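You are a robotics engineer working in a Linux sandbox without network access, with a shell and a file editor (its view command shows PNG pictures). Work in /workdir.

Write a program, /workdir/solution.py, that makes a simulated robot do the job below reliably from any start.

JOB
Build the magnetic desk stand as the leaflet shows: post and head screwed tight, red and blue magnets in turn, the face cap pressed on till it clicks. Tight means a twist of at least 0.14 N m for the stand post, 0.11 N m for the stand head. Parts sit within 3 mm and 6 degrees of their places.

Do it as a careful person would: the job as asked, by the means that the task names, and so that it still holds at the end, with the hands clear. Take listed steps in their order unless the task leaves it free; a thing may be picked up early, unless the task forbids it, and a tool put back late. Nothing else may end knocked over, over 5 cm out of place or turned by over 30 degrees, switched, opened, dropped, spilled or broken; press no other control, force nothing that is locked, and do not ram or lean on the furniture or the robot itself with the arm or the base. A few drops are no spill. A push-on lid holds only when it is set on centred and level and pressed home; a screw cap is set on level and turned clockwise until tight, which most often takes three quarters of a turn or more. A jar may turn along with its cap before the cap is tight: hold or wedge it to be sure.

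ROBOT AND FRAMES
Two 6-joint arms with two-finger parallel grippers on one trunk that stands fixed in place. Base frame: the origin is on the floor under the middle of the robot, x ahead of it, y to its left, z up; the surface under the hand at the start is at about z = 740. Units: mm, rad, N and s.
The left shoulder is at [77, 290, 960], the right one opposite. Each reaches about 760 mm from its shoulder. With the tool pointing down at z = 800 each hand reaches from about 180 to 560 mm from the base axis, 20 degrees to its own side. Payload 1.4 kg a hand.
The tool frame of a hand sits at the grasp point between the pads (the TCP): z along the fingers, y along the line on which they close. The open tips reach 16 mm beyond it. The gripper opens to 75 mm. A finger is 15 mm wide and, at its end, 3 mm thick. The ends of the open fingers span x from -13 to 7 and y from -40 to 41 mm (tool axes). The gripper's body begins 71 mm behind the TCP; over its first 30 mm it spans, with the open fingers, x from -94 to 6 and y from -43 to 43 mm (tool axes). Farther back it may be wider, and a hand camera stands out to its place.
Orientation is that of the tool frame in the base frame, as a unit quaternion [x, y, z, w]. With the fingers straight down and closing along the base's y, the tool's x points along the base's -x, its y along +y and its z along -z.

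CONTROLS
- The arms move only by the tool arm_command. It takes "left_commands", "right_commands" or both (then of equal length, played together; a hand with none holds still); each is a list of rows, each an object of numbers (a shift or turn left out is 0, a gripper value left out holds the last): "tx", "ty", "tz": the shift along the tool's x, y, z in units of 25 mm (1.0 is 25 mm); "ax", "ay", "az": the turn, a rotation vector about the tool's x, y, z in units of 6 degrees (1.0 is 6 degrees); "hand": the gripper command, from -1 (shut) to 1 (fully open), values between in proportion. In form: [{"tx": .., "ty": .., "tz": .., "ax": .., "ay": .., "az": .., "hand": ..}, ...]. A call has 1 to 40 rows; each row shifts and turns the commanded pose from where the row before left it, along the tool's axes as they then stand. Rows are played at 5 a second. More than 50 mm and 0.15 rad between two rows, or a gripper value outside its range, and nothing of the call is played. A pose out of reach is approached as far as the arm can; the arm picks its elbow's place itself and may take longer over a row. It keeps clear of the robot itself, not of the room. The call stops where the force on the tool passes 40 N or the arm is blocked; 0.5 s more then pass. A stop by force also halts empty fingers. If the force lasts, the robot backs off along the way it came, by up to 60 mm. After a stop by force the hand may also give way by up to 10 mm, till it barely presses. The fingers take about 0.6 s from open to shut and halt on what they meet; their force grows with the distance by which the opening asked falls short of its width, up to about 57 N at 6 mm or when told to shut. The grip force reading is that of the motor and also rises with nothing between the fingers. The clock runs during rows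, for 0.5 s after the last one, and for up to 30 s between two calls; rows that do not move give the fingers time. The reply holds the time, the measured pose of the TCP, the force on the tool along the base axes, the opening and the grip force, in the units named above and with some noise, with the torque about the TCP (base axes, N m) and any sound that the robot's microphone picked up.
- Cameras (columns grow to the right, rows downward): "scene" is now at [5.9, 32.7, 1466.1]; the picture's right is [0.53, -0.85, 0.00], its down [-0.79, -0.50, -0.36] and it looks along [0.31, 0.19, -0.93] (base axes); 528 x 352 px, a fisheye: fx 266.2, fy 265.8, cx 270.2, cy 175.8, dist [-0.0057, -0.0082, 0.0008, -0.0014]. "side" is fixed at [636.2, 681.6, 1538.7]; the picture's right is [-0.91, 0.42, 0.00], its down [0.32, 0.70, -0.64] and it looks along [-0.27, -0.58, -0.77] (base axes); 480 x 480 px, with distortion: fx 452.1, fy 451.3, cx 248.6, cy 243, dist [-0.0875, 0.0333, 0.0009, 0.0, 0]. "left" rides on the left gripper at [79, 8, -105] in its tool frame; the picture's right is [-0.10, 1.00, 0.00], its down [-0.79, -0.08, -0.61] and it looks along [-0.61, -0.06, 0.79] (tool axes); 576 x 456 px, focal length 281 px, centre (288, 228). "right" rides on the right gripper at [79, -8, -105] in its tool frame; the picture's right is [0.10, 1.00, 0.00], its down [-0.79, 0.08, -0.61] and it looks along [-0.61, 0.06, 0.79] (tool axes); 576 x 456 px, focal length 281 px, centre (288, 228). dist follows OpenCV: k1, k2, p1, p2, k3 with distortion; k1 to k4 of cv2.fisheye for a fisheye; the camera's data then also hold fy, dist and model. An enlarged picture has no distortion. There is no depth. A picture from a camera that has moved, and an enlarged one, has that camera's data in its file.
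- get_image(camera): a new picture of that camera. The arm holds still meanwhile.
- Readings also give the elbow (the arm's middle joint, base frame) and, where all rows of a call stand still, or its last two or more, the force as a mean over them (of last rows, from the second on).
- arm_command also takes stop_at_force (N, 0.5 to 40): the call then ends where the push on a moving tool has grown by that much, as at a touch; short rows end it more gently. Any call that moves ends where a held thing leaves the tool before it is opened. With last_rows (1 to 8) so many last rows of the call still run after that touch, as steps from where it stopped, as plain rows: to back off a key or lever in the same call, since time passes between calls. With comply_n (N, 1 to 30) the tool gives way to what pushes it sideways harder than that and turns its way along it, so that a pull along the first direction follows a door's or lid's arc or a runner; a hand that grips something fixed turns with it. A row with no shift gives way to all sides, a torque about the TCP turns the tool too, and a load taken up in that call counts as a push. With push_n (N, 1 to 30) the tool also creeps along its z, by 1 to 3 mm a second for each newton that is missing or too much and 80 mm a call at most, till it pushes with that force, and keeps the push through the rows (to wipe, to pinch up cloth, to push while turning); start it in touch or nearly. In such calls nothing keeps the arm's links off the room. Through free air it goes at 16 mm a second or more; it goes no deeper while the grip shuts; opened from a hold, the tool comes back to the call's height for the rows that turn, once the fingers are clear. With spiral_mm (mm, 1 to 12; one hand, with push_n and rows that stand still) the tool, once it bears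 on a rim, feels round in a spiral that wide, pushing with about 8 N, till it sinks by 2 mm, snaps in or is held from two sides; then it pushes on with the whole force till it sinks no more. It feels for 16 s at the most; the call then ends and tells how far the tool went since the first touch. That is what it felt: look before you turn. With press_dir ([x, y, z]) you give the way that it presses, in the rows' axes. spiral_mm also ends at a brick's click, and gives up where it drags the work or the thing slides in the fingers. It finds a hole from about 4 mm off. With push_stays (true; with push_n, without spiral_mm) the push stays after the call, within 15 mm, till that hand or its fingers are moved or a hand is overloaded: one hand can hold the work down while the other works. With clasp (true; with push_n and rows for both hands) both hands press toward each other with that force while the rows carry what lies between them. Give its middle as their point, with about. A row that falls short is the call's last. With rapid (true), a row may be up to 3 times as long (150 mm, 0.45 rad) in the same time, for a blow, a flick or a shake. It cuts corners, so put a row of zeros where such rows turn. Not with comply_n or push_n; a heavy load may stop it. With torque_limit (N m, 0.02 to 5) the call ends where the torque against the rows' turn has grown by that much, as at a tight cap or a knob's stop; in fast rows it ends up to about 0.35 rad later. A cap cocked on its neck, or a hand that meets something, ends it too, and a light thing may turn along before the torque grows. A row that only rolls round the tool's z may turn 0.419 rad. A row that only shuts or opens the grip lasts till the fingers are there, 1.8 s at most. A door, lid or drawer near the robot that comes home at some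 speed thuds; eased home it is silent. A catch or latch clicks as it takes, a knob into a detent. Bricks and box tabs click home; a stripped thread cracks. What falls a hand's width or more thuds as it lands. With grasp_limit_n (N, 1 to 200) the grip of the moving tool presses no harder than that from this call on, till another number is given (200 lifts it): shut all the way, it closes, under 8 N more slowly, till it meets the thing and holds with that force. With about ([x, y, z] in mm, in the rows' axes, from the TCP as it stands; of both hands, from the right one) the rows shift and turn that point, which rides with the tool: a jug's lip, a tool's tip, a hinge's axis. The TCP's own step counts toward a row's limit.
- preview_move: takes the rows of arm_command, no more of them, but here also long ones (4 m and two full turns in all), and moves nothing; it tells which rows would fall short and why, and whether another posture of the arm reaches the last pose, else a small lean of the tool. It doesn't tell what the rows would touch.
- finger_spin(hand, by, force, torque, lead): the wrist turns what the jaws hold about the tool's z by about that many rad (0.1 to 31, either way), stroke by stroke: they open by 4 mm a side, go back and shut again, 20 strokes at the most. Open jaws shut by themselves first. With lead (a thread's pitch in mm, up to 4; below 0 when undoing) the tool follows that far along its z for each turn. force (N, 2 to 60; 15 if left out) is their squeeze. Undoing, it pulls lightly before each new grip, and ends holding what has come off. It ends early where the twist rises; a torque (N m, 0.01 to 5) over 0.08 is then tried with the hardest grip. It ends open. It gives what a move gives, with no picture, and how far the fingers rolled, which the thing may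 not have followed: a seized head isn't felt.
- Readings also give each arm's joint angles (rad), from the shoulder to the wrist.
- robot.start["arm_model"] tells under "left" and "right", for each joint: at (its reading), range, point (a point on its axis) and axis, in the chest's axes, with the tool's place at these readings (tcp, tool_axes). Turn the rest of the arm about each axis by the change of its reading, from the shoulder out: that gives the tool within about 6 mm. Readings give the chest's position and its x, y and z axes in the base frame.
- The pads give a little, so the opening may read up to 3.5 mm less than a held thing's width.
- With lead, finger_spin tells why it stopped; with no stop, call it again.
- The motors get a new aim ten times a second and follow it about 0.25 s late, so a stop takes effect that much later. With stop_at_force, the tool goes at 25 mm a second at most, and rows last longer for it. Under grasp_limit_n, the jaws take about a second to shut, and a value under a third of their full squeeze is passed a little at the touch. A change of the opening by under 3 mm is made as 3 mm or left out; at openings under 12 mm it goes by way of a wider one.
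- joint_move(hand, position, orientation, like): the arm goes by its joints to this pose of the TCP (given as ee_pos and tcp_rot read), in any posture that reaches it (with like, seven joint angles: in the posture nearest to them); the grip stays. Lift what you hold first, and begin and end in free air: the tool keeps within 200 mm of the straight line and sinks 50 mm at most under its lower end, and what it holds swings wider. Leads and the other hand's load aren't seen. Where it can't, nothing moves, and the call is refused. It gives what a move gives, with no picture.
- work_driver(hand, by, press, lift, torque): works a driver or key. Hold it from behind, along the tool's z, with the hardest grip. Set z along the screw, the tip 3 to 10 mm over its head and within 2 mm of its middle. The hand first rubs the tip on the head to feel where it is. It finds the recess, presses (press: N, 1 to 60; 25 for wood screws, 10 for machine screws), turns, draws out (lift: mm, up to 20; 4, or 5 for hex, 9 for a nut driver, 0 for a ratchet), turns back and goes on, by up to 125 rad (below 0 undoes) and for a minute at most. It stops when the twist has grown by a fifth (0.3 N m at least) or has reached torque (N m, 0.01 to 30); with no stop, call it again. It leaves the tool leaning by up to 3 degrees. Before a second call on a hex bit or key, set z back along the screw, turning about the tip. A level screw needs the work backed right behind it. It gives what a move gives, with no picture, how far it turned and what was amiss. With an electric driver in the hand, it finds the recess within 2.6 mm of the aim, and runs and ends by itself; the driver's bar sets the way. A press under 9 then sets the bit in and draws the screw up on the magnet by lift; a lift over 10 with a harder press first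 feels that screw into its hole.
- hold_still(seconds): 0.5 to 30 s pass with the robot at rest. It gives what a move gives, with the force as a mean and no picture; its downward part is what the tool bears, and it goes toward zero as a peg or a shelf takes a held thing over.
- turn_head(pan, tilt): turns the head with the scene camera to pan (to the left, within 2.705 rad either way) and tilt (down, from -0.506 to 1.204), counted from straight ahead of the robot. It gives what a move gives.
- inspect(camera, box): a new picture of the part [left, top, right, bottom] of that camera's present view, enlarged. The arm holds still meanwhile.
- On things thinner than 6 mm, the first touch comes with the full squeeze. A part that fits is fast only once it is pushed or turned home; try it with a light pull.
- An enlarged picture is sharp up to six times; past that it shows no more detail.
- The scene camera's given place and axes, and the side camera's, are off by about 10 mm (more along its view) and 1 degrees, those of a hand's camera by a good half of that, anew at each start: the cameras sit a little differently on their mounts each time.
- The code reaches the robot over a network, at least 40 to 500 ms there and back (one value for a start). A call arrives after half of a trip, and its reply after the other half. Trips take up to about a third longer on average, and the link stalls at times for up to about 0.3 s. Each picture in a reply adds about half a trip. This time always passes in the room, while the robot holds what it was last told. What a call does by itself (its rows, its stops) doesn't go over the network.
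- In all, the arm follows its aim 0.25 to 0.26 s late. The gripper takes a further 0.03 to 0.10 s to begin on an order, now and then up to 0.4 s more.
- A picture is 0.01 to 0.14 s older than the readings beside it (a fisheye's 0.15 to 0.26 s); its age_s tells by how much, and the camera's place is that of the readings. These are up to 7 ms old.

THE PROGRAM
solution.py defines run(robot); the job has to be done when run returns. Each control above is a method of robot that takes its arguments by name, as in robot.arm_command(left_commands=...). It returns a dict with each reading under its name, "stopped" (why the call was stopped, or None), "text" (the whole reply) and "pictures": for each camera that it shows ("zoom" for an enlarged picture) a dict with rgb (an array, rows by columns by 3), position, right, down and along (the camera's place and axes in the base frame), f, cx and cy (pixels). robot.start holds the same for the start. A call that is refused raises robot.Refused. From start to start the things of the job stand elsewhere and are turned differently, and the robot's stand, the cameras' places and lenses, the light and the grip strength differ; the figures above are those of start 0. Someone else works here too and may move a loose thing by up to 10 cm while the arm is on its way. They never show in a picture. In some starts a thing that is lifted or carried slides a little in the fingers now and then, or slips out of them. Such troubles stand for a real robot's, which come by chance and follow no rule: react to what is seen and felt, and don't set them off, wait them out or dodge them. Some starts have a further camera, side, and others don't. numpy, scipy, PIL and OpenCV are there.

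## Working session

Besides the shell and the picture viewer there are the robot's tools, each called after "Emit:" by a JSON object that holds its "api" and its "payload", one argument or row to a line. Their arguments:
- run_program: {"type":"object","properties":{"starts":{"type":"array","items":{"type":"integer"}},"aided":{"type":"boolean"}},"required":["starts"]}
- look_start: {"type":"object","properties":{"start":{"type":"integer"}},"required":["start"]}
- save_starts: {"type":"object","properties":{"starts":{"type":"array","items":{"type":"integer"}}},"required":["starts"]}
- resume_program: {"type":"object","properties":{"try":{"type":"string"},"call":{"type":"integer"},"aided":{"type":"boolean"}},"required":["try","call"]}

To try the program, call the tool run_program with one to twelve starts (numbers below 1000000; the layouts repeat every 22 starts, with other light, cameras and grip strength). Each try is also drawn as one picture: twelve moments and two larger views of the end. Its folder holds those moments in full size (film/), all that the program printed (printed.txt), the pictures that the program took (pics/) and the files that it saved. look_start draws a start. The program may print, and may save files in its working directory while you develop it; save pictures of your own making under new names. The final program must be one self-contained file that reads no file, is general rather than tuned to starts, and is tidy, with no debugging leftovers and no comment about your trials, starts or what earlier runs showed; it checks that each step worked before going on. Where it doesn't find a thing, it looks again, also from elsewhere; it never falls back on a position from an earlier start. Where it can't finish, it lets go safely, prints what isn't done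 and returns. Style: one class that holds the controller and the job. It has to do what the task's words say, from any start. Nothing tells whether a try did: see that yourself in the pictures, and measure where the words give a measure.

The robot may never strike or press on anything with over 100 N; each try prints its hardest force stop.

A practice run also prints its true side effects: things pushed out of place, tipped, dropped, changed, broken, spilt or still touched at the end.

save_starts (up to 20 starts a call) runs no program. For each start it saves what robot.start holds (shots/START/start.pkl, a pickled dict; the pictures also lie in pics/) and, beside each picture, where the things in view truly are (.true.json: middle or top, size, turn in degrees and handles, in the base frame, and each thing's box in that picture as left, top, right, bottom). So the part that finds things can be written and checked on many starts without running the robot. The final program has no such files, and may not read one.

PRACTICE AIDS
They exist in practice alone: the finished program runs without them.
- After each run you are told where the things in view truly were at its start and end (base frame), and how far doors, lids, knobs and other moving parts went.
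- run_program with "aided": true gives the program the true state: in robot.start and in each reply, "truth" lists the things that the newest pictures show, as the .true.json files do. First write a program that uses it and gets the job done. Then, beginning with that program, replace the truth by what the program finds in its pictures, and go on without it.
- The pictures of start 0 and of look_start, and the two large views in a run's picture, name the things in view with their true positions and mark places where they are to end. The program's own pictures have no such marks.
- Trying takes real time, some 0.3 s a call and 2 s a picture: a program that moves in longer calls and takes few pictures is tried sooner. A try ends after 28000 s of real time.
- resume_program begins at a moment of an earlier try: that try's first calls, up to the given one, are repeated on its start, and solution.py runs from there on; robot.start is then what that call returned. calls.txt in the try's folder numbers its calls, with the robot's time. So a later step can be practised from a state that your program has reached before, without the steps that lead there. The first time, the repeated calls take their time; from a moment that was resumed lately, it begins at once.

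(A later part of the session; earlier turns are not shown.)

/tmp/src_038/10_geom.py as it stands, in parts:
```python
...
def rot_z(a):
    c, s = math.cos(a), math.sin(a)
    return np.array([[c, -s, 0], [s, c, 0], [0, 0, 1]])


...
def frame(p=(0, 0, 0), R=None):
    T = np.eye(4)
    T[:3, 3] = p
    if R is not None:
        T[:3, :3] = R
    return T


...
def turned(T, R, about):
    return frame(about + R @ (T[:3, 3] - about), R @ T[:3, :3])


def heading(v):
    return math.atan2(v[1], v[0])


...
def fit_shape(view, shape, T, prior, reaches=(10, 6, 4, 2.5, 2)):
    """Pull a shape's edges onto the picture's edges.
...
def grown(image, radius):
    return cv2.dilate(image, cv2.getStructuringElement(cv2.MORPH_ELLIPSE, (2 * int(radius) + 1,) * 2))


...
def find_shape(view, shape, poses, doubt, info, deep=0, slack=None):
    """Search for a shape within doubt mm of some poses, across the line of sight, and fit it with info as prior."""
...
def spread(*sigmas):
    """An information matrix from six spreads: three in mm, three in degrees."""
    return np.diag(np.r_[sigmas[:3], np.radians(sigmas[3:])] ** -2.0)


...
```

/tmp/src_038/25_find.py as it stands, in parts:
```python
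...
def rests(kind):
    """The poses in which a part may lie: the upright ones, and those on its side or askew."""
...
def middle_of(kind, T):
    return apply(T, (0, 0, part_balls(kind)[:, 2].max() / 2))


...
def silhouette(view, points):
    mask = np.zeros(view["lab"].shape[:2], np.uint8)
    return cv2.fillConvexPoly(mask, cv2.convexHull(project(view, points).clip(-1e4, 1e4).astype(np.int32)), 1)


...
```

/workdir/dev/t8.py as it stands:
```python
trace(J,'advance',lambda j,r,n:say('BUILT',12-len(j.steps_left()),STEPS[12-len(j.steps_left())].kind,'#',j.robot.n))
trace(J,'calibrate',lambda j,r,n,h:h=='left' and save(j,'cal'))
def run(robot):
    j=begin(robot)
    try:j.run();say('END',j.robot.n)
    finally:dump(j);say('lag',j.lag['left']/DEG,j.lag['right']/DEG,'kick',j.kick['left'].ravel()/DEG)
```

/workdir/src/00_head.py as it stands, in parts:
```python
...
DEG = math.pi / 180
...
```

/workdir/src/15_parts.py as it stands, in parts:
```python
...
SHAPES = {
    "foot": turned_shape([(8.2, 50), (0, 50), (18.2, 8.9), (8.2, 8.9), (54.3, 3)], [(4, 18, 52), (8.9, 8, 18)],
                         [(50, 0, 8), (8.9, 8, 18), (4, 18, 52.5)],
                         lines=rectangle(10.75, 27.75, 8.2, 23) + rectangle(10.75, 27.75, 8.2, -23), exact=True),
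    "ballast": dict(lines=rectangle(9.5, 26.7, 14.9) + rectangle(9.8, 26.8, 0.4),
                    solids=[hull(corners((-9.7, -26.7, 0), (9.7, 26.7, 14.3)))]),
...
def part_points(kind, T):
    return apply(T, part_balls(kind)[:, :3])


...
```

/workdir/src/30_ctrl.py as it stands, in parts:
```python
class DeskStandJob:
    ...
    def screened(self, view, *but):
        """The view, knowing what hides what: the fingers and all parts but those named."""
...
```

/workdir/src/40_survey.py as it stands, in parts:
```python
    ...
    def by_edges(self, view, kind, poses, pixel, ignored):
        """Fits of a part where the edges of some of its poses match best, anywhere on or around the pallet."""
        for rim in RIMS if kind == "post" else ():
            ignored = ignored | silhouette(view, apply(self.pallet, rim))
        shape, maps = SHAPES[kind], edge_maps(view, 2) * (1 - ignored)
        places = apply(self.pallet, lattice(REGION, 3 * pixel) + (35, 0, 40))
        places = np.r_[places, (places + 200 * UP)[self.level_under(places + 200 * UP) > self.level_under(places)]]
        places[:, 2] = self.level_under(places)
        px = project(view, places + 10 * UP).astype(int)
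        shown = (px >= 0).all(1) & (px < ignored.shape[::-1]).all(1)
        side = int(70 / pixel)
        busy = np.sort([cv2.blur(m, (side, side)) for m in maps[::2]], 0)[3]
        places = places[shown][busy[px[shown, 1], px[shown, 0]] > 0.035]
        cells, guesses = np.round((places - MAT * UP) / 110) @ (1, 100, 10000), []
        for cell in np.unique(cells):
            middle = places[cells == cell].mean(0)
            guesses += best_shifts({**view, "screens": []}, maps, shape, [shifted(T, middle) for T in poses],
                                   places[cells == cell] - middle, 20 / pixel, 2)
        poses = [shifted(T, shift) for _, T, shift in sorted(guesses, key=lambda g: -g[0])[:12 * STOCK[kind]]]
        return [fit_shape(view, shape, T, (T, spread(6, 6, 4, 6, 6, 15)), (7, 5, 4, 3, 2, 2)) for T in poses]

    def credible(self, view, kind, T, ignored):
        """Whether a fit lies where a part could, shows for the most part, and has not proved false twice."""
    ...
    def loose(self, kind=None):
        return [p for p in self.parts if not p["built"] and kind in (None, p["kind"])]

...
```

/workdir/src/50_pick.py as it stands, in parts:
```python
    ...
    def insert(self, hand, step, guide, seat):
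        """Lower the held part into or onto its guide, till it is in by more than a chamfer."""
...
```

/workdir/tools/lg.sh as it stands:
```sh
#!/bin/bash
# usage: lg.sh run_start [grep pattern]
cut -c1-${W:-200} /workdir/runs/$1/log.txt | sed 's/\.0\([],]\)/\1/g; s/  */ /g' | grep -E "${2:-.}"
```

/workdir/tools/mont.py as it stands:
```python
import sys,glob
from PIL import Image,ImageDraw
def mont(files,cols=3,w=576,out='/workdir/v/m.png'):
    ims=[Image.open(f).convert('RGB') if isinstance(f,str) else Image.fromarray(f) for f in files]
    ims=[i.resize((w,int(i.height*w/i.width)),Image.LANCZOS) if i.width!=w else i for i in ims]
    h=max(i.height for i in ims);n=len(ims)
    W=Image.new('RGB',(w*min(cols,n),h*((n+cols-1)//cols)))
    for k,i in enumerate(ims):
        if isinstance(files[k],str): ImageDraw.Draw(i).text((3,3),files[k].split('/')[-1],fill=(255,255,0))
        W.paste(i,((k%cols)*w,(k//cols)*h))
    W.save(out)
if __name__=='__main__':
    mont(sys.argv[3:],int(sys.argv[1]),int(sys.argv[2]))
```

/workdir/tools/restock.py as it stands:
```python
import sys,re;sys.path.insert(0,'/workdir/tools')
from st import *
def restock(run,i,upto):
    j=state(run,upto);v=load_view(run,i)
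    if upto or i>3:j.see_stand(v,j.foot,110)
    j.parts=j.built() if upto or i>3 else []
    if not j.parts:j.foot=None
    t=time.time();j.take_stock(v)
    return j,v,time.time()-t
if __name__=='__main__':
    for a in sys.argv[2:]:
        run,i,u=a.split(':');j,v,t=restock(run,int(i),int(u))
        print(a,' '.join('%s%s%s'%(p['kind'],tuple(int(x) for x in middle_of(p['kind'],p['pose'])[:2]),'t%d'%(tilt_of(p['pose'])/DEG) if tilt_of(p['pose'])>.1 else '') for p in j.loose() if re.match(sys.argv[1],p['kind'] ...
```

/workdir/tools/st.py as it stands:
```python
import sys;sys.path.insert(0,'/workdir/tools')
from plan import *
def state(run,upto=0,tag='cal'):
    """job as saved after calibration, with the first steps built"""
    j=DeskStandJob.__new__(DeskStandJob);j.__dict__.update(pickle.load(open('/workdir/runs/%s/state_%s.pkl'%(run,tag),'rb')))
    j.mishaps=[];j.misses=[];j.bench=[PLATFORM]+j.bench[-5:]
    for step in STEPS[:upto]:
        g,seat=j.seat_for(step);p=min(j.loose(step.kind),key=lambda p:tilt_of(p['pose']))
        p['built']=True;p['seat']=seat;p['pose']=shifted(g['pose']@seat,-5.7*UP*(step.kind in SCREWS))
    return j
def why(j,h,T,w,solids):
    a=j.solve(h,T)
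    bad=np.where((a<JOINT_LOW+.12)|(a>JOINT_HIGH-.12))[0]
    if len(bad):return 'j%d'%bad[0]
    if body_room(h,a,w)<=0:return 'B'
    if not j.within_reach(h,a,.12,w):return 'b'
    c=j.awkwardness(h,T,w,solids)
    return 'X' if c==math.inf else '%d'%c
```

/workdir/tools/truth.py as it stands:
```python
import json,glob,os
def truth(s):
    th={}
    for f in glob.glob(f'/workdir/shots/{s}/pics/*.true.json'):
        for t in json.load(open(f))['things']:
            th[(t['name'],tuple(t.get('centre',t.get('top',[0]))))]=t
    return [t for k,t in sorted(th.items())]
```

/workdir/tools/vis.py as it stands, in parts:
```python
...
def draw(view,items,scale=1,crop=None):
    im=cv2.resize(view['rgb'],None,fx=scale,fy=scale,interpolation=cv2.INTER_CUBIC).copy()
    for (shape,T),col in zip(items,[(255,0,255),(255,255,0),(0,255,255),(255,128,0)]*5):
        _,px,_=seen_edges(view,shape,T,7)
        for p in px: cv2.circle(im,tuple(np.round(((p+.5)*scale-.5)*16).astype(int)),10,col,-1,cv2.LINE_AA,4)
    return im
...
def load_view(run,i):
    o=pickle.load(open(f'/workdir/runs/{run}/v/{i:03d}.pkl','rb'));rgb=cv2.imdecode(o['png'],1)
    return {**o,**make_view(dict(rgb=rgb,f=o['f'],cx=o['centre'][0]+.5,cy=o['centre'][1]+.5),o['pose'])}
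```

View /workdir/v/m.png

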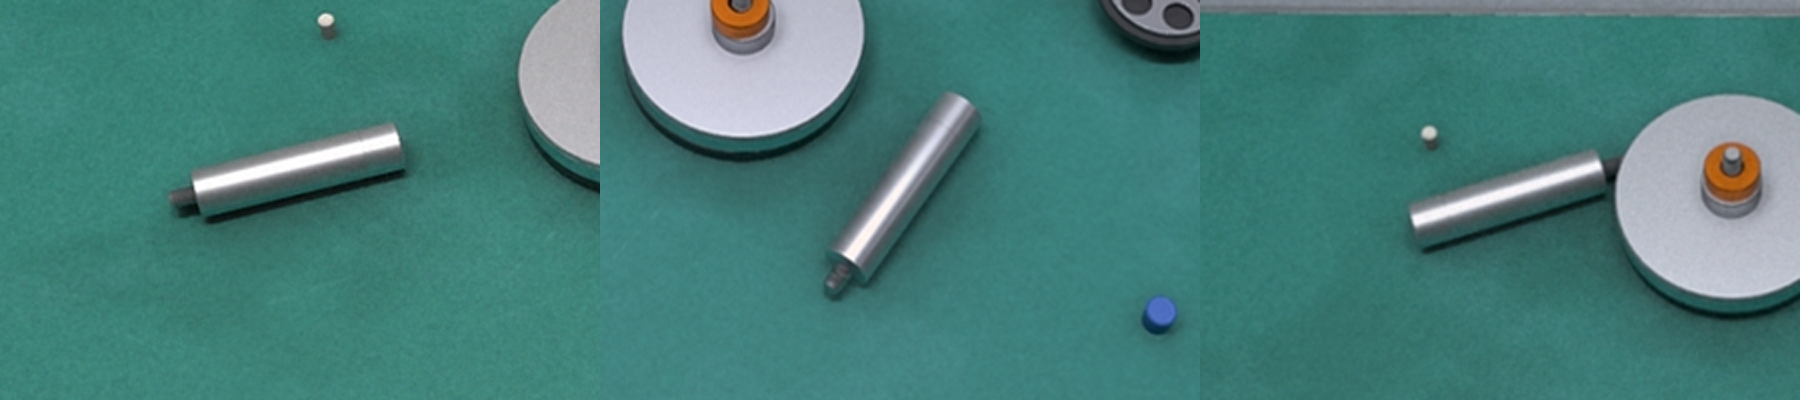

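```bash
cd /workdir && python3 - <<'EOF'
p='src/40_survey.py';s=open(p).read()
old="""        busy = np.sort([cv2.blur(m, (side, side)) for m in maps[::2]], 0)[3]
        places = places[shown][busy[px[shown, 1], px[shown, 0]] > 0.035]
"""
new="""        density = np.sort([cv2.blur(m, (side, side)) for m in maps[::2]], 0)
        busy = (density[3] > 0.035) | (density[5] > 0.25) & (kind == "post")     # a post's edges run mostly one way
        places = places[shown][busy[px[shown, 1], px[shown, 0]]]
"""
assert old in s
open(p,'w').write(s.replace(old,new))
EOF
./build.sh dev/base.py dev/t8.py && python3 tools/restock.py post 040_start34:52:4 040_start59:73:4 040_start59:58:4 040_start56:51:4 040_start55:62:4 040_start49:55:4 040_start44:61:4
```

```text
040_start34:52:4 post(514, 165)t90 9 8s
040_start59:73:4 post(182, -389)t90 9 7s
040_start59:58:4 post(182, -411)t89 9 6s
040_start56:51:4 post(631, 129)t89 9 5s
040_start55:62:4 post(407, 82)t90 9 4s
040_start49:55:4 post(166, -411)t90 9 7s
040_start44:61:4 post(538, 183) 9 2s
```

```bash
cd /workdir && cat dev/base.py dev/t8.py dev/t9.py; cat src/20_arm.py
```

```text
import pickle,time,os,sys
np.set_printoptions(precision=2,suppress=True,linewidth=200)
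KIND={'stand foot':'foot','ballast weight':'ballast','foot cover':'cover','trim ring':'ring','stand post':'post','stand head':'head','red magnet':'red','blue magnet':'blue','face cap':'cap'}
LOG=open('log.txt','w')
def say(*a):
    LOG.write(' '.join(('%.2f'%x if isinstance(x,float) else str(x)) for x in a)+'\n');LOG.flush()
VIEWS=[];_fit=fit_shape;_make=make_view
os.makedirs('v',exist_ok=True)
def retire(v):
    if 'rgb' not in v:return
    im=v['rgb'].copy()
    for i,((n,T,s,px,_),col) in enumerate(zip(v['fits'].values(),[(255,0,255),(255,255,0),(0,255,255),(255,128,0)]*20)):
        for p in px: cv2.circle(im,tuple(np.round(p*16).astype(int)),10,col,-1,cv2.LINE_AA,4)
        cv2.putText(im,'%s %.2f'%(n,s),(5,30+16*i),0,.5,col)
    cv2.imwrite('v/%03d.jpg'%v['n'],im[...,::-1])
    pickle.dump({**{k:x for k,x in v.items() if k not in('lab','edges','maps','rgb')},'png':cv2.imencode('.png',v['rgb'])[1]},open('v/%03d.pkl'%v['n'],'wb'))
    for k in('lab','edges','maps','rgb','screens'):v.pop(k,None)
def make_view(p,pose):
    v=_make(p,pose);v['n']=len(VIEWS);v['fits']={};VIEWS.append(v)
    for o in VIEWS[:-3]:retire(o)
    return v
def name_of(shape):
    return next((k for k,s in SHAPES.items() if s is shape),'stand' if 'pieces' in shape else 'other')
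def fit_shape(view,shape,T,prior,*a,**k):
    r=_fit(view,shape,T,prior,*a,**k);n=name_of(shape)
    if 'fits' in view:
        key=(n,tuple(np.round(prior[0][:2,3]/25)) if n in('red','ballast') else 0)
        if r[2]>view['fits'].get(key,(0,0,-1))[2]:view['fits'][key]=(n,r[0],r[2],seen_edges(view,shape,r[0],7)[1],list(view['screens']))
    return r
WR=[]
def dump(j):
    pickle.dump(WR,open('wr.pkl','wb'))
    for v in VIEWS:retire(v)
class Spy:
    def __init__(s,r):s.r=r;s.start=r.start;s.Refused=r.Refused;s.n=0
    def __getattr__(s,k):
        f=getattr(s.r,k)
        def g(**kw):
            s.n+=1;r=f(**kw);s.last=r
            t=[l for l in r['text'].split('\n') if any(w in l.lower() for w in('sound','click','thud','crack','heard','short','stopped'))]
            if t or r.get('stopped'):say('  !call',s.n,k,r.get('stopped'),t)
            return r
        return g
STATE=('aim','lag','errors','sightings','lens','out','held','parts','foot','pallet','bench')
def save(j,tag):
    pickle.dump({'call':j.robot.n,**{k:v for k,v in j.__dict__.items() if k not in('robot','now')}},open('state_%s.pkl'%tag,'wb'));say('STATE',tag,'call',j.robot.n)
def load(j,path):
    j.__dict__.update(pickle.load(open(path,'rb')))
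def begin(robot,run=None,tag=None):
    global AIDED
    AIDED='truth' in robot.start;robot=Spy(robot)
    if run is None:return DeskStandJob(robot)
    import glob
    j=DeskStandJob.__new__(DeskStandJob);j.robot=robot;load(j,glob.glob('/workdir/runs/%s*/state_%s.pkl'%(run,tag))[0]);robot.n=j.__dict__.pop('call',29)
    j.now=robot.hold_still(seconds=0.5)
    if not hasattr(j,'optics'):j.optics={h:(281.,np.array([576.,456.])) for h in SIDE}
    return j
def true_of(j,kind):
    return [(t['centre'],t['yaw'],t['tilt']) for t in j.robot.last.get('truth',[]) if KIND.get(t['name'])==kind]
def from_truth(j,s):
    sys.path.insert(0,'/workdir/tools');from truth import truth
    for t in truth(s%22):
        c=np.array(t['centre'])
        if t['name']=='desk stand pallet':j.pallet=frame((c[0],c[1],MAT))
        if t['name'] in KIND:
            k=KIND[t['name']];yaw=t['yaw']*DEG+(math.pi/2 if k in('ballast','foot') else 0)
            j.parts.append(dict(kind=k,pose=frame((c[0],c[1],t['foot_top_z'][0]),rot_z(yaw)),built=k=='foot'))
    j.foot=next(p for p in j.parts if p['kind']=='foot')
    box=lambda lo,hi:hull(apply(j.pallet,corners(lo,hi)))
    j.bench=[box((-210,-900,-300),(700,900,-12)),box((-150,-350,-12),(150,350,0)),hull(apply(j.pallet,[(x,y,z) for y in(-300,370) for x,z in((175,-12),(320,230),(450,230),(450,-12))]))]
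def trace(cls,name,after):
    f=getattr(cls,name)
    def g(self,*a,**k):
        n=self.robot.n;r=f(self,*a,**k)
        try:after(self,r,self.robot.n-n,*a,**k)
        except Exception as e:say('trace',name,repr(e))
        return r
    setattr(cls,name,g)
def off(A,B):
    e=offset(A,B);return np.r_[e[:3],e[3:]/DEG]
def woff(A,B):
    return np.r_[B[:3,3]-A[:3,3],rot_log(B[:3,:3]@A[:3,:3].T)/DEG]
def fits():
    v=VIEWS[-1];return 'v%d '%v['n']+' '.join('%s %.2f'%(f[0],f[2]) for f in v['fits'].values())
J=DeskStandJob
trace(J,'trim',lambda j,r,n,h,T,pt,*a,**k:say('   trim',n,r,apply(j.tool(h),pt)-apply(T,pt)) if VERB>1 or n>11 else 0)
trace(J,'see_part',lambda j,r,n,h,p,d,o=():say(' see',fits(),p['pose'][:3,3],'tilt',tilt_of(p['pose'])/DEG) if VERB else 0)
trace(J,'watch',lambda j,r,n,h,g,s,d,**k:say(' watch',fits(),'guide',woff(g['pose']@s,r)[:3],'held',woff(r,j.tool(h)@j.held['grasp']),'grasp',j.held['grasp'][:3,3]) if VERB else 0)
trace(J,'pick',lambda j,r,n,w:say('PICK',w.part['kind'],w.hand,'cost',float(w.cost),'pitch',round(math.degrees(math.atan2(np.cross(w.hold[:3,1],UP)@w.hold[:3,2],-w.hold[2,2]))),'lean',round(tilt_of(w.goal)/DEG),'at',w.pose[:3,3].round(),'calls',n,'open',j.opening(w.hand),'grasp',w.part['grasp'][:3,3],'#',j.robot.n))
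trace(J,'calibrate',lambda j,r,n,h:n and say('CAL',h,len(j.sightings[h]),'res',np.abs([off(k,j.tool(h,a)@rel) for a,rel,k,W in j.sightings[h]]).max(0),'off',j.errors[h][5:11]/DEG,'lens',j.lens[h][:3,3]))
VERB=2
trace(J,'steer',lambda j,r,n,h,goal,free=ALL_JOINTS,*a,**k:say('   steer miss',(j.angles(h)-goal)*free/DEG,'at',goal,'#',j.robot.n) if not k.get('touching') and np.abs((j.angles(h)-goal)*free).max()>1.8*DEG else 0)
VERB=1
trace(J,'play',lambda j,r,n,h,*a,**k:WR.append((h,j.aim[h].copy(),j.angles(h),j.now[h+'_wrist_force'],j.now[h+'_moment'],j.held and j.held['kind'])))
trace(J,'sits',lambda j,r,n,h,p,g,s,w=2:say('SITS',r,p['kind'],fits(),off(g['pose']@s,p['pose']),'foot',j.foot['pose'][:2,3],heading(j.foot['pose'][:3,0])/DEG,true_of(j,'foot')))
def _st(j,r,n,h,p,T,ax,span,step,push,enough):
    cops=[]
    for w in WR[-n:-1][::max(1,(n-1)//3)]:
        P=j.tool(h,w[2]);R=rot_z(heading(np.cross(P[:3,1],UP)));Mf=w[4]+np.cross((P[:3,3]-(*ax[:2],MAT))/1000,w[3])
        cops.append('%d,%d'%tuple((R.T@np.cross(UP,Mf))[:2]/(w[3][2]+3.5)*1000))
    say(' stroke %d'%(r[0]/DEG),'p%d'%push,' '.join('%d'%(100*t) for t in r[1]),'/%d'%(100*enough),'Fz %d'%WR[-2][3][2],'cop',' '.join(cops),'b',j.brace[:2].round(1),'at',ax[:2].round(1),'left %.1f'%(p['pose'][2,3]-j.built({'post':'foot','head':'post'}[p['kind']])[0]['pose'][2,3]-SCREWS[p['kind']].home),'#',j.robot.n)
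trace(J,'stroke',_st)
trace(J,'wiggle',lambda j,r,n,h,T,p,d:say('  wiggle',n,j.held['kind'],'sank %.1f of %.1f'%(forward(h,WR[-n-1][2])[2,3]-forward(h,WR[-1][2])[2,3],d),j.now[h+'_wrist_force']))
trace(J,'press',lambda j,r,n,s:say('PRESSED',n,[w[3] for w in WR[-5:-2]],fits()))
trace(J,'see_screw',lambda j,r,n,h,p,g:say(' screw',fits(),'left',r[1]) if VERB>1 else 0)
trace(J,'plan_strokes',lambda j,r,n,h,p,z:say('strokes',r[0],r[1],np.array(r[2:])/DEG))
_lg=J.let_go
def let_go(j,h,*a):
    p=j.held;say(' release',p['kind'],'z %.1f'%((j.tool(h)@p['grasp'])[2,3]-MAT),j.now[h+'_wrist_force']);_lg(j,h,*a)
J.let_go=let_go
AIDED=False
trace(J,'take_stock',lambda j,r,n,v:say('STOCK v%d'%v['n'],' '.join('%s%s%s'%(p['kind'],tuple(int(x) for x in p['pose'][:2,3]),'t%d'%(tilt_of(p['pose'])/DEG) if tilt_of(p['pose'])>.1 else '') for p in j.loose()).replace(', ',','),'#',j.robot.n))
trace(J,'set_down',lambda j,r,n,h,p,q:say('SETDOWN',h,p[:3,3],'#',j.robot.n))
class Trouble(RuntimeError):
    def __init__(s,m):super().__init__(m);say('TROUBLE',m,fits() if VIEWS else '')
START=int(os.getcwd().split('start')[-1])
trace(J,'advance',lambda j,r,n:say('BUILT',12-len(j.steps_left()),STEPS[12-len(j.steps_left())].kind,'#',j.robot.n))
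trace(J,'calibrate',lambda j,r,n,h:h=='left' and save(j,'cal'))
def run(robot):
    j=begin(robot)
    try:j.run();say('END',j.robot.n)
    finally:dump(j);say('lag',j.lag['left']/DEG,j.lag['right']/DEG,'kick',j.kick['left'].ravel()/DEG)
# forced drops, to test the recovery: (rise, tilt in degrees about the closing line, yaw)
DROPS={49:{'post':(20,30,0)},56:{'post':(20,-25,0),'cap':(50,0,0)},59:{'post':(20,30,60),'head':(50,10,0)},34:{'post':(20,30,-50)},
       44:{'post':(45,0,0),'red':(60,10,0),'ring':(50,20,0)},55:{'post':(20,-25,-60),'ballast':(50,20,0)}}.get(START,{})
_travel=J.travel
def travel(j,h,goal,width=None):
    k=j.held and j.held['kind']
    if k in DROPS:
        rise,tilt,yaw=DROPS.pop(k);T=shifted(j.tool(h),rise*UP)
        T=turned(T,rot_z(yaw*DEG)@rot_exp(-T[:3,1]*tilt*DEG),T[:3,3])
        j.steer(h,np.clip(j.solve(h,T),JOINT_LOW+.05,JOINT_HIGH-.05),pace=15)
        say('DROP',k,(j.tool(h)@j.held['grasp'])[:3,3].round(),'#',j.robot.n)
        j.set_jaws(h,min(GRIPS[k].width+20,75));j.play(h,[j.slack(h)],rest=5);j.set_jaws(h,0)
        raise Trouble('dropped')
    return _travel(j,h,goal,width)
J.travel=travel

# ---------------------------------------------------------------- the arm

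PLATFORM = hull(corners((-165, -480, 795), (160, 480, 859)))
BODY = [hull(corners((-300, -700, 0), (172, 700, 865))), prism(80, 0, 1005, 51, 300), prism(80, 0, 1005, 51, -300)]


def arm_base(hand):
    return np.array([60.0, 300.0 * SIDE[hand], 960.0])


def chain(hand, a):
    """The tool pose and the six joint axes (points, directions) at joint angles a."""
    base = arm_base(hand)
    R0 = rot_z(a[0])
    shoulder = base + 20 * R0[:, 0]
    elbow = shoulder + R0 @ rot_y(a[1]) @ (0, 0, UPPER_ARM)
    wrist = elbow + R0 @ rot_y(a[1] + a[2]) @ (-FOREARM[1], 0, FOREARM[0])
    R3 = R0 @ rot_y(a[1] + a[2] + a[3])
    knuckle = wrist + WRIST * R3[:, 2]
    R = R3 @ rot_x(-a[4]) @ rot_z(a[5])
    points = np.array([base, shoulder, elbow, wrist, knuckle, knuckle])
    axes = np.array([R0[:, 2], R0[:, 1], R0[:, 1], R0[:, 1], -R3[:, 0], R[:, 2]])
    return frame(knuckle + R @ TOOL, R), points, axes


def forward(hand, a):
    return chain(hand, a)[0]


def jacobian(hand, a, point=None):
    """How a point on the tool shifts (mm) and the tool turns (rad) with each joint."""
    T, points, axes = chain(hand, a)
    return np.r_[np.cross(axes, (T[:3, 3] if point is None else point) - points).T, axes.T]


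def backward(hand, T):
    """The joint angles for tool pose T; where the arm is too short, they stretch it."""
    R = T[:3, :3]
    w = T[:3, 3] - R @ TOOL - arm_base(hand)
    a0 = heading(w)
    local = rot_z(-a0) @ R
    a4 = math.asin(np.clip(local[1, 2], -1, 1))
    pitch = math.atan2(local[0, 2], local[2, 2]) % (2 * math.pi)
    a5 = heading((rot_y(pitch) @ rot_x(-a4)).T @ local[:, 0])
    out = math.hypot(w[0], w[1]) - 20 - WRIST * math.sin(pitch)
    up = w[2] - WRIST * math.cos(pitch)
    fore = math.hypot(*FOREARM)
    c = (out * out + up * up - UPPER_ARM ** 2 - fore ** 2) / (2 * UPPER_ARM * fore)
    c = min(max(c, -1.0), 1.0)
    bend = math.acos(c)
    a1 = math.atan2(out, up) - math.atan2(fore * math.sin(bend), UPPER_ARM + fore * c)
    a2 = bend + math.atan2(FOREARM[1], FOREARM[0])
    return np.array([a0, a1, a2, pitch - a1 - a2, a4, a5])


def levers(a):
    """How far out the wrist is from the shoulder, the elbow and the wrist's pitch joint."""
    forearm = FOREARM[0] * math.sin(a[1] + a[2]) - FOREARM[1] * math.cos(a[1] + a[2])
    return np.cumsum([WRIST * math.sin(a[1] + a[2] + a[3]), forearm, UPPER_ARM * math.sin(a[1])])[::-1]


def sag(a, x):
    """How far the arm's own weight bends each joint beyond its reading."""
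    return np.r_[0, x[11:14] * levers(a) / 500, 0, 0]


def burden(a):
    """By what factor the arm's own weight changes each joint's friction."""
    return np.r_[1, 0.24 + abs(levers(a)[0]) / 500, 1, 1, 1, 1]


def arm_balls(hand, a, width):
    """Balls in the tool frame that cover the gripper, the wrist and the forearm."""
    T, points, axes = chain(hand, a)
    balls = [(*(points[4] + out * axes[4]), 36) for out in (45, 72)]
    balls += [(*p, 42) for p in np.linspace(points[3], points[2], 6)]
    return np.r_[gripper_balls(round(width)), moved_balls(inverse(T), np.array(balls))]


def body_room(hand, a, width):
    """The room between the gripper and the robot's own body, of which the robot keeps it clear."""
    return clearance(moved_balls(forward(hand, a), gripper_balls(round(width))), BODY)


def true_pose(hand, a, x):
    """The tool pose at read angles a, given the arm's errors x: base, joint zeros, sag and hand."""
    T = forward(hand, a + x[5:11] + sag(a, x))
    return nudged(shifted(turned(T, rot_exp((x[3], x[4], 0)), arm_base(hand)), x[:3]), x[14:20])


def tool_axes(yaw, pitch):
    """The tool with its pads closing level, facing along yaw, its tips leaning forward by pitch."""
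    return rot_z(yaw) @ np.diag([-1.0, 1.0, -1.0]) @ rot_y(-pitch)
```

```bash
cd /workdir && for s in 49 56 59 34 55 44; do echo == $s; W=150 tools/lg.sh 040_start$s 'DROP post|STOCK|PICK post' | sed -e 's/\(STOCK v[0-9]*\).*\(post([^ ]*\).*#/\1 \2 #/' | head -16; done
```

```text
== 49
STOCK v1 foot(417,34) cover(445,388)t12 head(414,-117) cap(449,-231) ballast(282,169) ballast(347,169) post(452,168) ring(303,299) red(335,-231) red(2
STOCK v13 cover(445,388)t12 head(414,-118) cap(449,-231) ballast(282,169) ballast(347,168) post(452,168) ring(303,299) red(335,-231) red(226,-147) red
STOCK v25 cover(445,388)t13 head(414,-117) cap(449,-231) ballast(282,169) ballast(347,169) post(452,168) ring(303,299) red(335,-231) red(226,-146) red
PICK post left cost 0.02 pitch 10 lean 0 at [453. 169. 752.] calls 9 open 19.10 grasp [ 9.28 0. 61. ] # 241
DROP post [477. 157. 795.] # 242
STOCK v55 post(457,166)t90 # 254
PICK post left cost 22.98 pitch -45 lean 0 at [457. 167. 762.] calls 14 open 19.10 grasp [-34.77 -0. 49.07] # 271
PICK post left cost 0.03 pitch 10 lean 0 at [459. 332. 752.] calls 11 open 19.10 grasp [ 9.23 0. 60.78] # 292
STOCK v148 cap(449,-231) blue(517,-141) blue(435,292) # 980
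== 56
STOCK v1 foot(544,8) cover(594,355) head(545,-179) cap(670,-253)t16 ballast(407,142) ballast(472,143) post(577,144) ring(427,273) red(465,-257) red(45
STOCK v11 cover(594,355) head(545,-179) cap(669,-253)t16 ballast(472,143) ballast(407,142) post(578,144) ring(427,273) red(465,-257) red(450,-225) red
STOCK v21 cover(595,356) head(545,-179) cap(669,-253)t16 ballast(472,143) ballast(407,142) post(577,144) ring(427,273) red(465,-257) red(450,-225) red
PICK post left cost 4.99 pitch 30 lean 0 at [578. 144. 752.] calls 15 open 19.10 grasp [27.28 0. 55.96] # 239
DROP post [561. 149. 766.] # 240
STOCK v51 post(585,140)t89 # 2
PICK post left cost 41.43 pitch 130 lean 90 at [585. 141. 762.] calls 8 open 18.80 grasp [ 39.23 0. -19.03] # 263
PICK post right cost 36.47 pitch -50 lean 0 at [398. 169. 762.] calls 11 open 18.80 grasp [-37.63 0. 45.87] # 286
PICK post right cost 3.83 pitch 25 lean 0 at [404. -9. 752.] calls 18 open 19.10 grasp [23.51 0. 58.34] # 314
STOCK v82 head(594,-134) cap(670,-253)t16 red(465,-257) red(450,-225) red(371,-171) blue(405,-258) blue(401,-221) blue(337,22)t90 # 523
STOCK v142 cap(671,-253)t16 blue(345,17)t89 # 927
STOCK v146 cap(671,-253)t15 blue(343,23) # 959
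STOCK v168 cap(690,-252) # 1080
== 59
STOCK v1 foot(426,14) cover(403,340) head(451,-161) cap(507,-274) ballast(353,148) ballast(288,148) post(459,150) ring(307,279) red(554,92) red(533,-1
STOCK v13 cover(403,340) head(451,-161) cap(507,-274) ballast(353,148) ballast(288,148) post(459,150) ring(307,279) red(554,92) red(533,-19) red(348,-
STOCK v25 cover(403,340) head(451,-161) cap(507,-274) ballast(353,148) ballast(288,148) post(459,150) ring(307,279) red(554,92) red(533,-19) red(348,-
STOCK v28 cover(403,340) head(451,-161) cap(507,-274) ballast(418,216) ballast(288,148) post(459,150) ring(307,279) red(554,92) red(533,-19) red(348,-
PICK post left cost 0.33 pitch 10 lean 0 at [459. 150. 752.] calls 13 open 19.10 grasp [10.52 0. 61.42] # 247
DROP post [478. 170. 797.] # 248
STOCK v58 post(369,151)t89 # 260
STOCK v62 post(370,155)t90 # 278
PICK post left cost 8.81 pitch 55 lean 90 at [371. 155. 762.] calls 11 open 19.10 grasp [42.69 -0. 42.12] # 292
PICK post left cost 32.83 pitch 50 lean 0 at [462. 265. 762.] calls 8 open 19.10 grasp [40.46 -0. 46.07] # 309
STOCK v73 post(544,70)t89 # 378
STOCK v79 post(544,70)t89 # 417
STOCK v85 post(543,-108)t89 # 446
STOCK v90 post(543,-108)t90 # 473
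STOCK v95 post(538,-108)t89 # 496
== 34
STOCK v1 foot(566,23) cover(612,370) head(569,-165) cap(694,-238)t15 ballast(427,155) ballast(492,156) post(598,158) ring(445,286) red(490,-244) red(4
STOCK v11 cover(612,369) head(569,-165) cap(694,-238)t15 ballast(492,156) ballast(427,155) post(598,158) ring(445,286) red(489,-244) red(474,-212) red
STOCK v21 cover(612,369) head(569,-165) cap(694,-238)t15 ballast(492,156) ballast(427,155) post(600,159) ring(445,286) red(489,-244) red(474,-213) red
PICK post left cost 5.00 pitch 30 lean 0 at [601. 160. 752.] calls 7 open 19.10 grasp [26.04 0. 56.04] # 238
DROP post [599. 127. 794.] # 239
STOCK v52 post(363,123)t90 # 2
STOCK v58 post(363,123)t90 # 2
STOCK v65 post(363,123)t90 # 3
STOCK v76 post(366,-54)t89 # 3
STOCK v81 post(366,-54)t89 # 4
STOCK v89 post(363,123)t90 # 4
STOCK v96 post(366,-54)t89 # 4
== 55
STOCK v1 foot(403,-10) cover(430,254) head(229,-113) cap(519,-289)t18 ballast(334,125) ballast(268,126) post(439,124) ring(290,256) red(320,-275) red(
STOCK v13 cover(430,254) head(229,-113) cap(518,-289)t18 ballast(334,125) ballast(268,126) post(439,124) ring(290,256) red(320,-275) red(229,-203) red
STOCK v25 cover(430,254) head(229,-113) cap(518,-289)t18 ballast(334,125) ballast(268,125) post(439,124) ring(290,256) red(319,-275) red(268,54) red(2
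STOCK v29 cover(430,254) head(229,-113) cap(518,-290)t18 ballast(391,126) ballast(268,126) post(439,124) ring(290,256) red(319,-275) red(268,54) red(2
STOCK v32 cover(430,254) head(229,-113) cap(518,-289)t18 ballast(318,42) ballast(391,126) post(439,124) ring(290,256) red(319,-275) red(268,54) red(22
PICK post left cost 0.31 pitch 15 lean 0 at [439. 125. 752.] calls 12 open 18.90 grasp [14.46 0. 61.27] # 279
DROP post [431. 149. 797.] # 280
STOCK v62 post(390,135)t89 # 292
PICK post right cost 36.51 pitch -50 lean 0 at [390. 136. 762.] calls 18 open 18.90 grasp [-39.03 -0. 44.96] # 313
PICK post right cost 0.32 pitch 15 lean 0 at [ 460. -211. 752.] calls 10 open 18.90 grasp [14.33 0. 61.3 ] # 333
== 44
STOCK v1 foot(503,49) cover(555,372) head(564,-95) cap(591,-244) ballast(368,185) ballast(433,184) post(539,184) ring(390,316) red(631,62) red(432,-68
STOCK v12 cover(556,372) head(564,-95) cap(591,-244) ballast(368,185) ballast(433,184) post(539,184) ring(390,316) red(631,62) red(432,-69) red(420,-2
STOCK v24 cover(556,372) head(564,-95) cap(591,-244) ballast(368,185) ballast(433,184) post(539,184) ring(390,316) red(631,62) red(432,-69) red(420,-2
STOCK v33 cover(556,372) head(564,-95) cap(591,-244) ballast(437,160) post(539,184) ring(390,316) red(631,62) red(432,-69) red(420,-216) blue(458,-108
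STOCK v50 head(564,-95) cap(591,-244) post(539,184) ring(424,308) red(631,62) red(432,-69) red(420,-216) blue(458,-108) blue(319,-104) blue(359,-215) 
PICK post left cost 0.34 pitch 15 lean 0 at [540. 184. 752.] calls 10 open 18.90 grasp [14.46 0. 61.65] # 285
DROP post [540. 185. 816.] # 286
STOCK v61 post(539,184) # 298
PICK post left cost 1.67 pitch 10 lean 0 at [539. 184. 752.] calls 9 open 18.90 grasp [11. -0. 61.84] # 310
STOCK v113 cap(592,-245) red(420,-216) red(595,-213)t89 red(631,62) blue(466,-127) blue(360,-215) blue(319,-104) # 792
```

```bash
cd /workdir && cat > /tmp/f3.py <<'EOF'
import sys;sys.path.insert(0,'/workdir/tools')
from restock import *
ENDS=dict(SHAPES['post'],walls=[(4,85,92)])
for a in '040_start34:52 040_start59:73 040_start59:58 040_start56:51 040_start55:62 040_start49:55'.split():
    run,i=a.split(':');i=int(i)
    j,v,t=restock(run,i,4)
    w=j.screened(v,*j.loose())
    ign=silhouette(v,j.leaflet)|grown((v['lab'][...,0]<.5).astype(np.uint8),4)
    for p in j.loose('head')+j.loose('cap'):ign|=silhouette(v,part_points(p['kind'],p['pose']))
    fits=j.by_edges(w,'post',rests('post')[1],0.87,ign)
    print(a)
    for T,_,s in sorted(fits,key=lambda f:-f[2])[:9]:
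        on=[fit_shape(w,SHAPES['post'],T@frame((0,0,d)),(T@frame((0,0,d)),spread(1,1,1,1,1,1)),(3,2))[2] for d in(-70,70)]
        e=fit_shape(w,ENDS,T,(T,spread(.3,.3,.3,.3,.3,.3)),(3,2))[2]
        print('  ',middle_of('post',T)[:2].astype(int),int(heading(T[:3,2])/DEG),'%.2f on %.2f %.2f ends %.2f'%(s,*on,e),j.credible(w,'post',T,ign))
EOF
python3 /tmp/f3.py
```

```text
040_start34:52
   [515 166] 105 0.80 on 0.19 0.16 ends 0.66 True
   [514 165] 106 0.78 on 0.18 0.15 ends 0.66 True
   [518 156] -73 0.66 on 0.18 0.21 ends 0.43 True
   [519 167] -74 0.62 on 0.09 0.27 ends 0.43 True
   [517 167] 111 0.62 on 0.22 0.13 ends 0.63 True
   [517 166] 110 0.60 on 0.20 0.14 ends 0.60 True
   [517 166] -67 0.55 on 0.12 0.20 ends 0.54 True
   [521 157] -68 0.54 on 0.15 0.22 ends 0.47 True
   [513 166] 98 0.46 on 0.19 0.16 ends 0.51 True
040_start59:73
   [ 182 -413] -89 0.76 on 0.53 0.23 ends 0.00 True
   [ 182 -386] -89 0.54 on 0.56 0.53 ends 0.20 True
   [367 -51] -35 0.49 on 0.15 0.23 ends 0.49 True
   [355 -47] 144 0.47 on 0.16 0.10 ends 0.50 True
   [366 -52] -32 0.40 on 0.10 0.18 ends 0.47 True
   [353 -50] 135 0.38 on 0.13 0.12 ends 0.44 True
   [366 -54] -30 0.37 on 0.17 0.15 ends 0.40 True
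   [358 -43] 149 0.35 on 0.17 0.11 ends 0.44 True
   [ 182 -436] -83 0.34 on 0.29 0.00 ends 0.00 True
040_start59:58
   [401 185] 46 0.70 on 0.20 0.14 ends 0.49 True
   [ 182 -438] -89 0.70 on 0.54 0.00 ends 0.00 True
   [394 178] -133 0.68 on 0.21 0.16 ends 0.51 True
   [ 182 -394] -89 0.54 on 0.54 0.47 ends 0.20 True
   [400 182] 48 0.41 on 0.10 0.19 ends 0.38 True
   [394 171] -142 0.39 on 0.10 0.15 ends 0.53 True
   [ 181 -429] -83 0.38 on 0.29 0.00 ends 0.00 True
   [397 186] 37 0.35 on 0.11 0.17 ends 0.34 True
   [390 179] -128 0.34 on 0.19 0.13 ends 0.36 True
040_start56:51
   [631 129] -14 0.78 on 0.19 0.28 ends 0.73 True
   [621 131] 166 0.65 on 0.20 0.16 ends 0.52 True
   [292 401] 89 0.64 on 0.60 0.59 ends 0.19 True
   [291 474] 90 0.54 on 0.64 0.00 ends 0.00 True
   [628 126] -9 0.49 on 0.16 0.19 ends 0.61 True
   [621 127] 158 0.44 on 0.15 0.15 ends 0.50 True
   [618 122] 149 0.34 on 0.23 0.13 ends 0.43 True
   [633 135] -22 0.33 on 0.10 0.14 ends 0.51 True
   [623 143] 179 0.32 on 0.18 0.07 ends 0.43 True
040_start55:62
   [403  81] -68 0.58 on 0.14 0.24 ends 0.58 True
   [404  81] -75 0.57 on 0.15 0.31 ends 0.59 True
   [406  82] 105 0.51 on 0.15 0.12 ends 0.50 True
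   [402  81] 98 0.49 on 0.14 0.12 ends 0.60 True
   [401  90] 110 0.48 on 0.22 0.10 ends 0.39 True
   [409  82] -82 0.39 on 0.13 0.29 ends 0.49 True
   [399  81] 90 0.39 on 0.12 0.10 ends 0.51 True
   [401  89] -59 0.34 on 0.12 0.19 ends 0.32 True
   [406  92] 120 0.29 on 0.14 0.12 ends 0.27 True
040_start49:55
   [ 166 -413] -90 0.73 on 0.64 0.00 ends 0.00 True
   [415 188] 152 0.65 on 0.24 0.15 ends 0.43 True
   [425 182] -27 0.64 on 0.21 0.19 ends 0.40 True
   [427 189] -23 0.64 on 0.13 0.25 ends 0.52 True
   [421 187] 161 0.58 on 0.19 0.17 ends 0.55 True
   [ 166 -431] -90 0.54 on 0.64 0.00 ends 0.00 True
   [429 183] -19 0.49 on 0.16 0.20 ends 0.40 True
   [417 191] 156 0.49 on 0.21 0.10 ends 0.45 True
   [413 186] -37 0.40 on 0.16 0.10 ends 0.40 True
```

```bash
cd /workdir && for s in 49 56 59 34 55; do echo == $s; W=110 tools/lg.sh 040_start$s ' see v.*post.*tilt (8|9)' | head -8; done; sed -n 1,40p tools/plan.py
```

```text
== 49
 see v56 post 0.42 [459.12 167.15 763.18] tilt 90.00
 see v57 post 0.36 [461.15 166.73 762.7 ] tilt 90.00
== 56
 see v52 post 0.78 [586.85 140.45 761.78] tilt 90.00
 see v53 post 0.79 [586.87 140.08 761.87] tilt 90.00
 see v54 post 0.65 [403.28 170.42 761.64] tilt 90.00
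 see v55 post 0.66 [403.32 170.39 761.89] tilt 90.00
== 59
 see v59 post 0.73 [369.04 151.92 761.19] tilt 90.00
 see v60 post 0.73 [368.66 150.66 761.59] tilt 90.00
 see v63 post 0.39 [371.69 158.62 762.05] tilt 90.00
 see v64 post 0.55 [372.91 157.99 761.64] tilt 90.00
 see v65 post 0.52 [461.27 267.44 761.33] tilt 90.00
 see v66 post 0.58 [461.91 267.34 761.65] tilt 90.00
 see v74 post 0.32 [546.08 67.83 750.69] tilt 90.00
 see v75 post 0.47 [538.8 69.88 758.28] tilt 90.00
== 34
 see v53 post 0.32 [363.13 129.54 748.96] tilt 90.00
 see v54 post 0.45 [363.51 127.9 750.89] tilt 90.00
 see v55 post 0.41 [367.61 118.71 750.33] tilt 89.29
 see v56 post 0.38 [367.8 117.59 749.77] tilt 90.08
 see v59 post 0.33 [367.34 122.39 747.98] tilt 88.85
 see v60 post 0.42 [373.46 120.15 739.34] tilt 90.00
 see v61 post 0.35 [366.32 115.86 755.03] tilt 90.00
 see v62 post 0.50 [361.33 126.5 758.8 ] tilt 86.18
== 55
 see v63 post 0.60 [394.11 127.57 761.06] tilt 90.00
 see v64 post 0.72 [392.52 127.44 761.59] tilt 90.00
import sys,time;sys.path.insert(0,'/workdir/tools')
from vis import *
exec(compile(''.join(open(f).read() for f in sorted(glob.glob('/workdir/src/[3-8]*.py'))),'ctrl','exec'))
KIND={'stand foot':'foot','ballast weight':'ballast','foot cover':'cover','trim ring':'ring','stand post':'post','stand head':'head','red magnet':'red','blue magnet':'blue','face cap':'cap'}
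class R:pass
def job(n):
    r=R();r.start=pickle.load(open('shots/%d/start.pkl'%n,'rb'));j=DeskStandJob(r);j.out={'left'}
    for t in truth(n):
        c=np.array(t['centre'])
        if 'pallet' in t['name']:j.pallet=frame((c[0],c[1],MAT))
        if t['name'] in KIND:
            k=KIND[t['name']];yaw=t['yaw']*DEG+(math.pi/2 if k in('ballast','foot') else 0)
            T=frame((c[0],c[1],t['foot_top_z'][0]),rot_z(yaw))
            if 5<t['tilt']<175:T=shifted(resting(k,rot_z(yaw)@rot_y(90*DEG if t['tilt']>80 else 0)),(c[0],c[1],TABLE if k in COLOURS or k=='head' else MAT))
            j.parts.append(dict(kind=k,pose=T,built=k=='foot'))
    j.foot=next(p for p in j.parts if p['kind']=='foot')
    boxes=(((-210,-900,-300),(700,900,-12)),((-150,-350,-12),(150,350,0)))
    j.bench=[PLATFORM]+[hull(apply(j.pallet,corners(*b))) for b in boxes]+[prism(4,MAT,MAT+11,*apply(j.pallet,p)[:2]) for p in PEGS]
    j.leaflet=apply(j.pallet@frame((215,30,-12)),LEAFLET_BULK);j.bench.append(hull(j.leaflet))
    return j
if __name__=='__main__':
  for n in map(int,sys.argv[1:]):
    j=job(n);out=[];t0=time.time()
    for step in STEPS:
        g,seat=j.seat_for(step)
        ws=[j.plan(p,g['pose']@seat) for p in j.loose(step.kind)]
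        if not ws:out.append(step.kind+' MISSING');continue
        w=min(ws,key=lambda w:w.cost);p=w.part
        out.append('%s %s'%(step.kind[:3],'%s%d c%.0f'%(w.hand[0],round(w.pitch/DEG),w.cost) if w.hand else 'INF')+(str((p['pose'][:2,3]-j.foot['pose'][:2,3]).astype(int)) if w.cost>30 else ''))
        if w.hand:j.out={w.hand}
        p['built']=True;p['pose']=g['pose']@seat
        if step.kind in SCREWS:
            p['pose']=shifted(p['pose'],-5.7*UP)
            if step.kind=='head':p['pose']=p['pose']@frame(R=rot_z(n*17*DEG))
            out.append('/'.join('%d:%d'%(round(x[0]/DEG),round((x[1]-x[2])/DEG)) for x in [j.plan_strokes(h,p,SCREWS[step.kind].height)[-3:] for h in SIDE]))
    print(n,j.foot['pose'][:2,3].astype(int),'%.0fs'%(time.time()-t0),' | '.join(out),flush=True)
```

```bash
cd /workdir && cat tools/vis.py | head -40; cat > /tmp/f4.py <<'EOF'
import sys;sys.path.insert(0,'/workdir/tools')
from restock import *
ENDS=dict(SHAPES['post'],walls=[(4,85,92)])
ims=[]
for a in '49:56 49:57 56:52 56:53 56:54 56:55 59:59 59:60 59:63 59:64 59:65 59:66 55:63 55:64 59:74 59:75 34:53 34:54 34:55 34:56 34:59 34:60 34:61 34:62'.split():
    run,i=a.split(':');v=load_view('040_start'+run,int(i))
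    f=[f for f in v['fits'].values() if f[0]=='post'][0];T=f[1];v['screens']=f[4]
    e=fit_shape(v,ENDS,T,(T,spread(*[1]*6)),(5,3,2))[2]
    F=turned(T,rot_z(math.pi),middle_of('post',T))
    F,_,s=find_shape(v,SHAPES['post'],[F],14,spread(14,14,4,5,5,10))
    e2=fit_shape(v,ENDS,F,(F,spread(*[1]*6)),(5,3,2))[2]
    print(a,'%.2f ends %.2f  flipped %.2f %.2f'%(f[2],e,s,e2))
    if a in('49:56','49:57','59:63','59:64','55:63','59:65'):ims.append(cv2.resize(draw(v,[(SHAPES['post'],T)],1),(576,456)))
cv2.imwrite('v/m.png',np.vstack([np.hstack(ims[:3]),np.hstack(ims[3:])])[...,::-1])
EOF
python3 /tmp/f4.py
```

```text
import sys,pickle,glob,os
sys.path.insert(0,'/workdir/tools')
for f in sorted(glob.glob('/workdir/src/[0-2]*.py')): exec(compile(open(f).read(),f,'exec'))
from mont import mont
from truth import truth
np.set_printoptions(precision=2,suppress=True,linewidth=200)
def campose(c): 
    U,_,V=np.linalg.svd(np.array([c['right'],c['down'],c['along']]).T);return frame(c['position'],U@V)
def draw(view,items,scale=1,crop=None):
    im=cv2.resize(view['rgb'],None,fx=scale,fy=scale,interpolation=cv2.INTER_CUBIC).copy()
    for (shape,T),col in zip(items,[(255,0,255),(255,255,0),(0,255,255),(255,128,0)]*5):
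        _,px,_=seen_edges(view,shape,T,7)
        for p in px: cv2.circle(im,tuple(np.round(((p+.5)*scale-.5)*16).astype(int)),10,col,-1,cv2.LINE_AA,4)
    return im
def load_views(run,idx):
    V=pickle.load(open(glob.glob(f'/workdir/runs/{run}*/views.pkl')[0],'rb'));out=[]
    for i in idx:
        o=V[i];v=make_view(dict(rgb=o['rgb'],f=o['f'],cx=o['centre'][0]+.5,cy=o['centre'][1]+.5),o['pose']);out.append({**o,**v})
    return out
def last_fit(v,kind):
    f=[f for f in v['fits'].values() if f[0]==kind][-1];v['screens']=f[4];return f[1]

def load_view(run,i):
    o=pickle.load(open(f'/workdir/runs/{run}/v/{i:03d}.pkl','rb'));rgb=cv2.imdecode(o['png'],1)
    return {**o,**make_view(dict(rgb=rgb,f=o['f'],cx=o['centre'][0]+.5,cy=o['centre'][1]+.5),o['pose'])}
49:56 0.42 ends 0.31  flipped 0.38 0.23
49:57 0.36 ends 0.32  flipped 0.32 0.21
56:52 0.78 ends 0.73  flipped 0.67 0.42Traceback (most recent call last):
  File "/tmp/f4.py", line 10, in <module>
    F,_,s=find_shape(v,SHAPES['post'],[F],14,spread(14,14,4,5,5,10))
          ~~~~~~~~~~^^^^^^^^^^^^^^^^^^^^^^^^^^^^^^^^^^^^^^^^^^^^^^^^
  File "/workdir/src/10_geom.py", line 320, in find_shape
    guesses = [(poses[0], np.zeros(3))] + scan_shape(view, shape, poses, shifts, slack, 4)
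                                          ~~~~~~~~~~^^^^^^^^^^^^^^^^^^^^^^^^^^^^^^^^^^^^^^
  File "/workdir/src/10_geom.py", line 310, in scan_shape
    found = best_shifts(view, edge_maps(view, slack), shape, poses, shifts, 3 * slack, count)
                              ~~~~~~~~~^^^^^^^^^^^^^
  File "/workdir/src/10_geom.py", line 285, in edge_maps
    return view["maps"]
           ~~~~^^^^^^^^
KeyError: 'maps'
```

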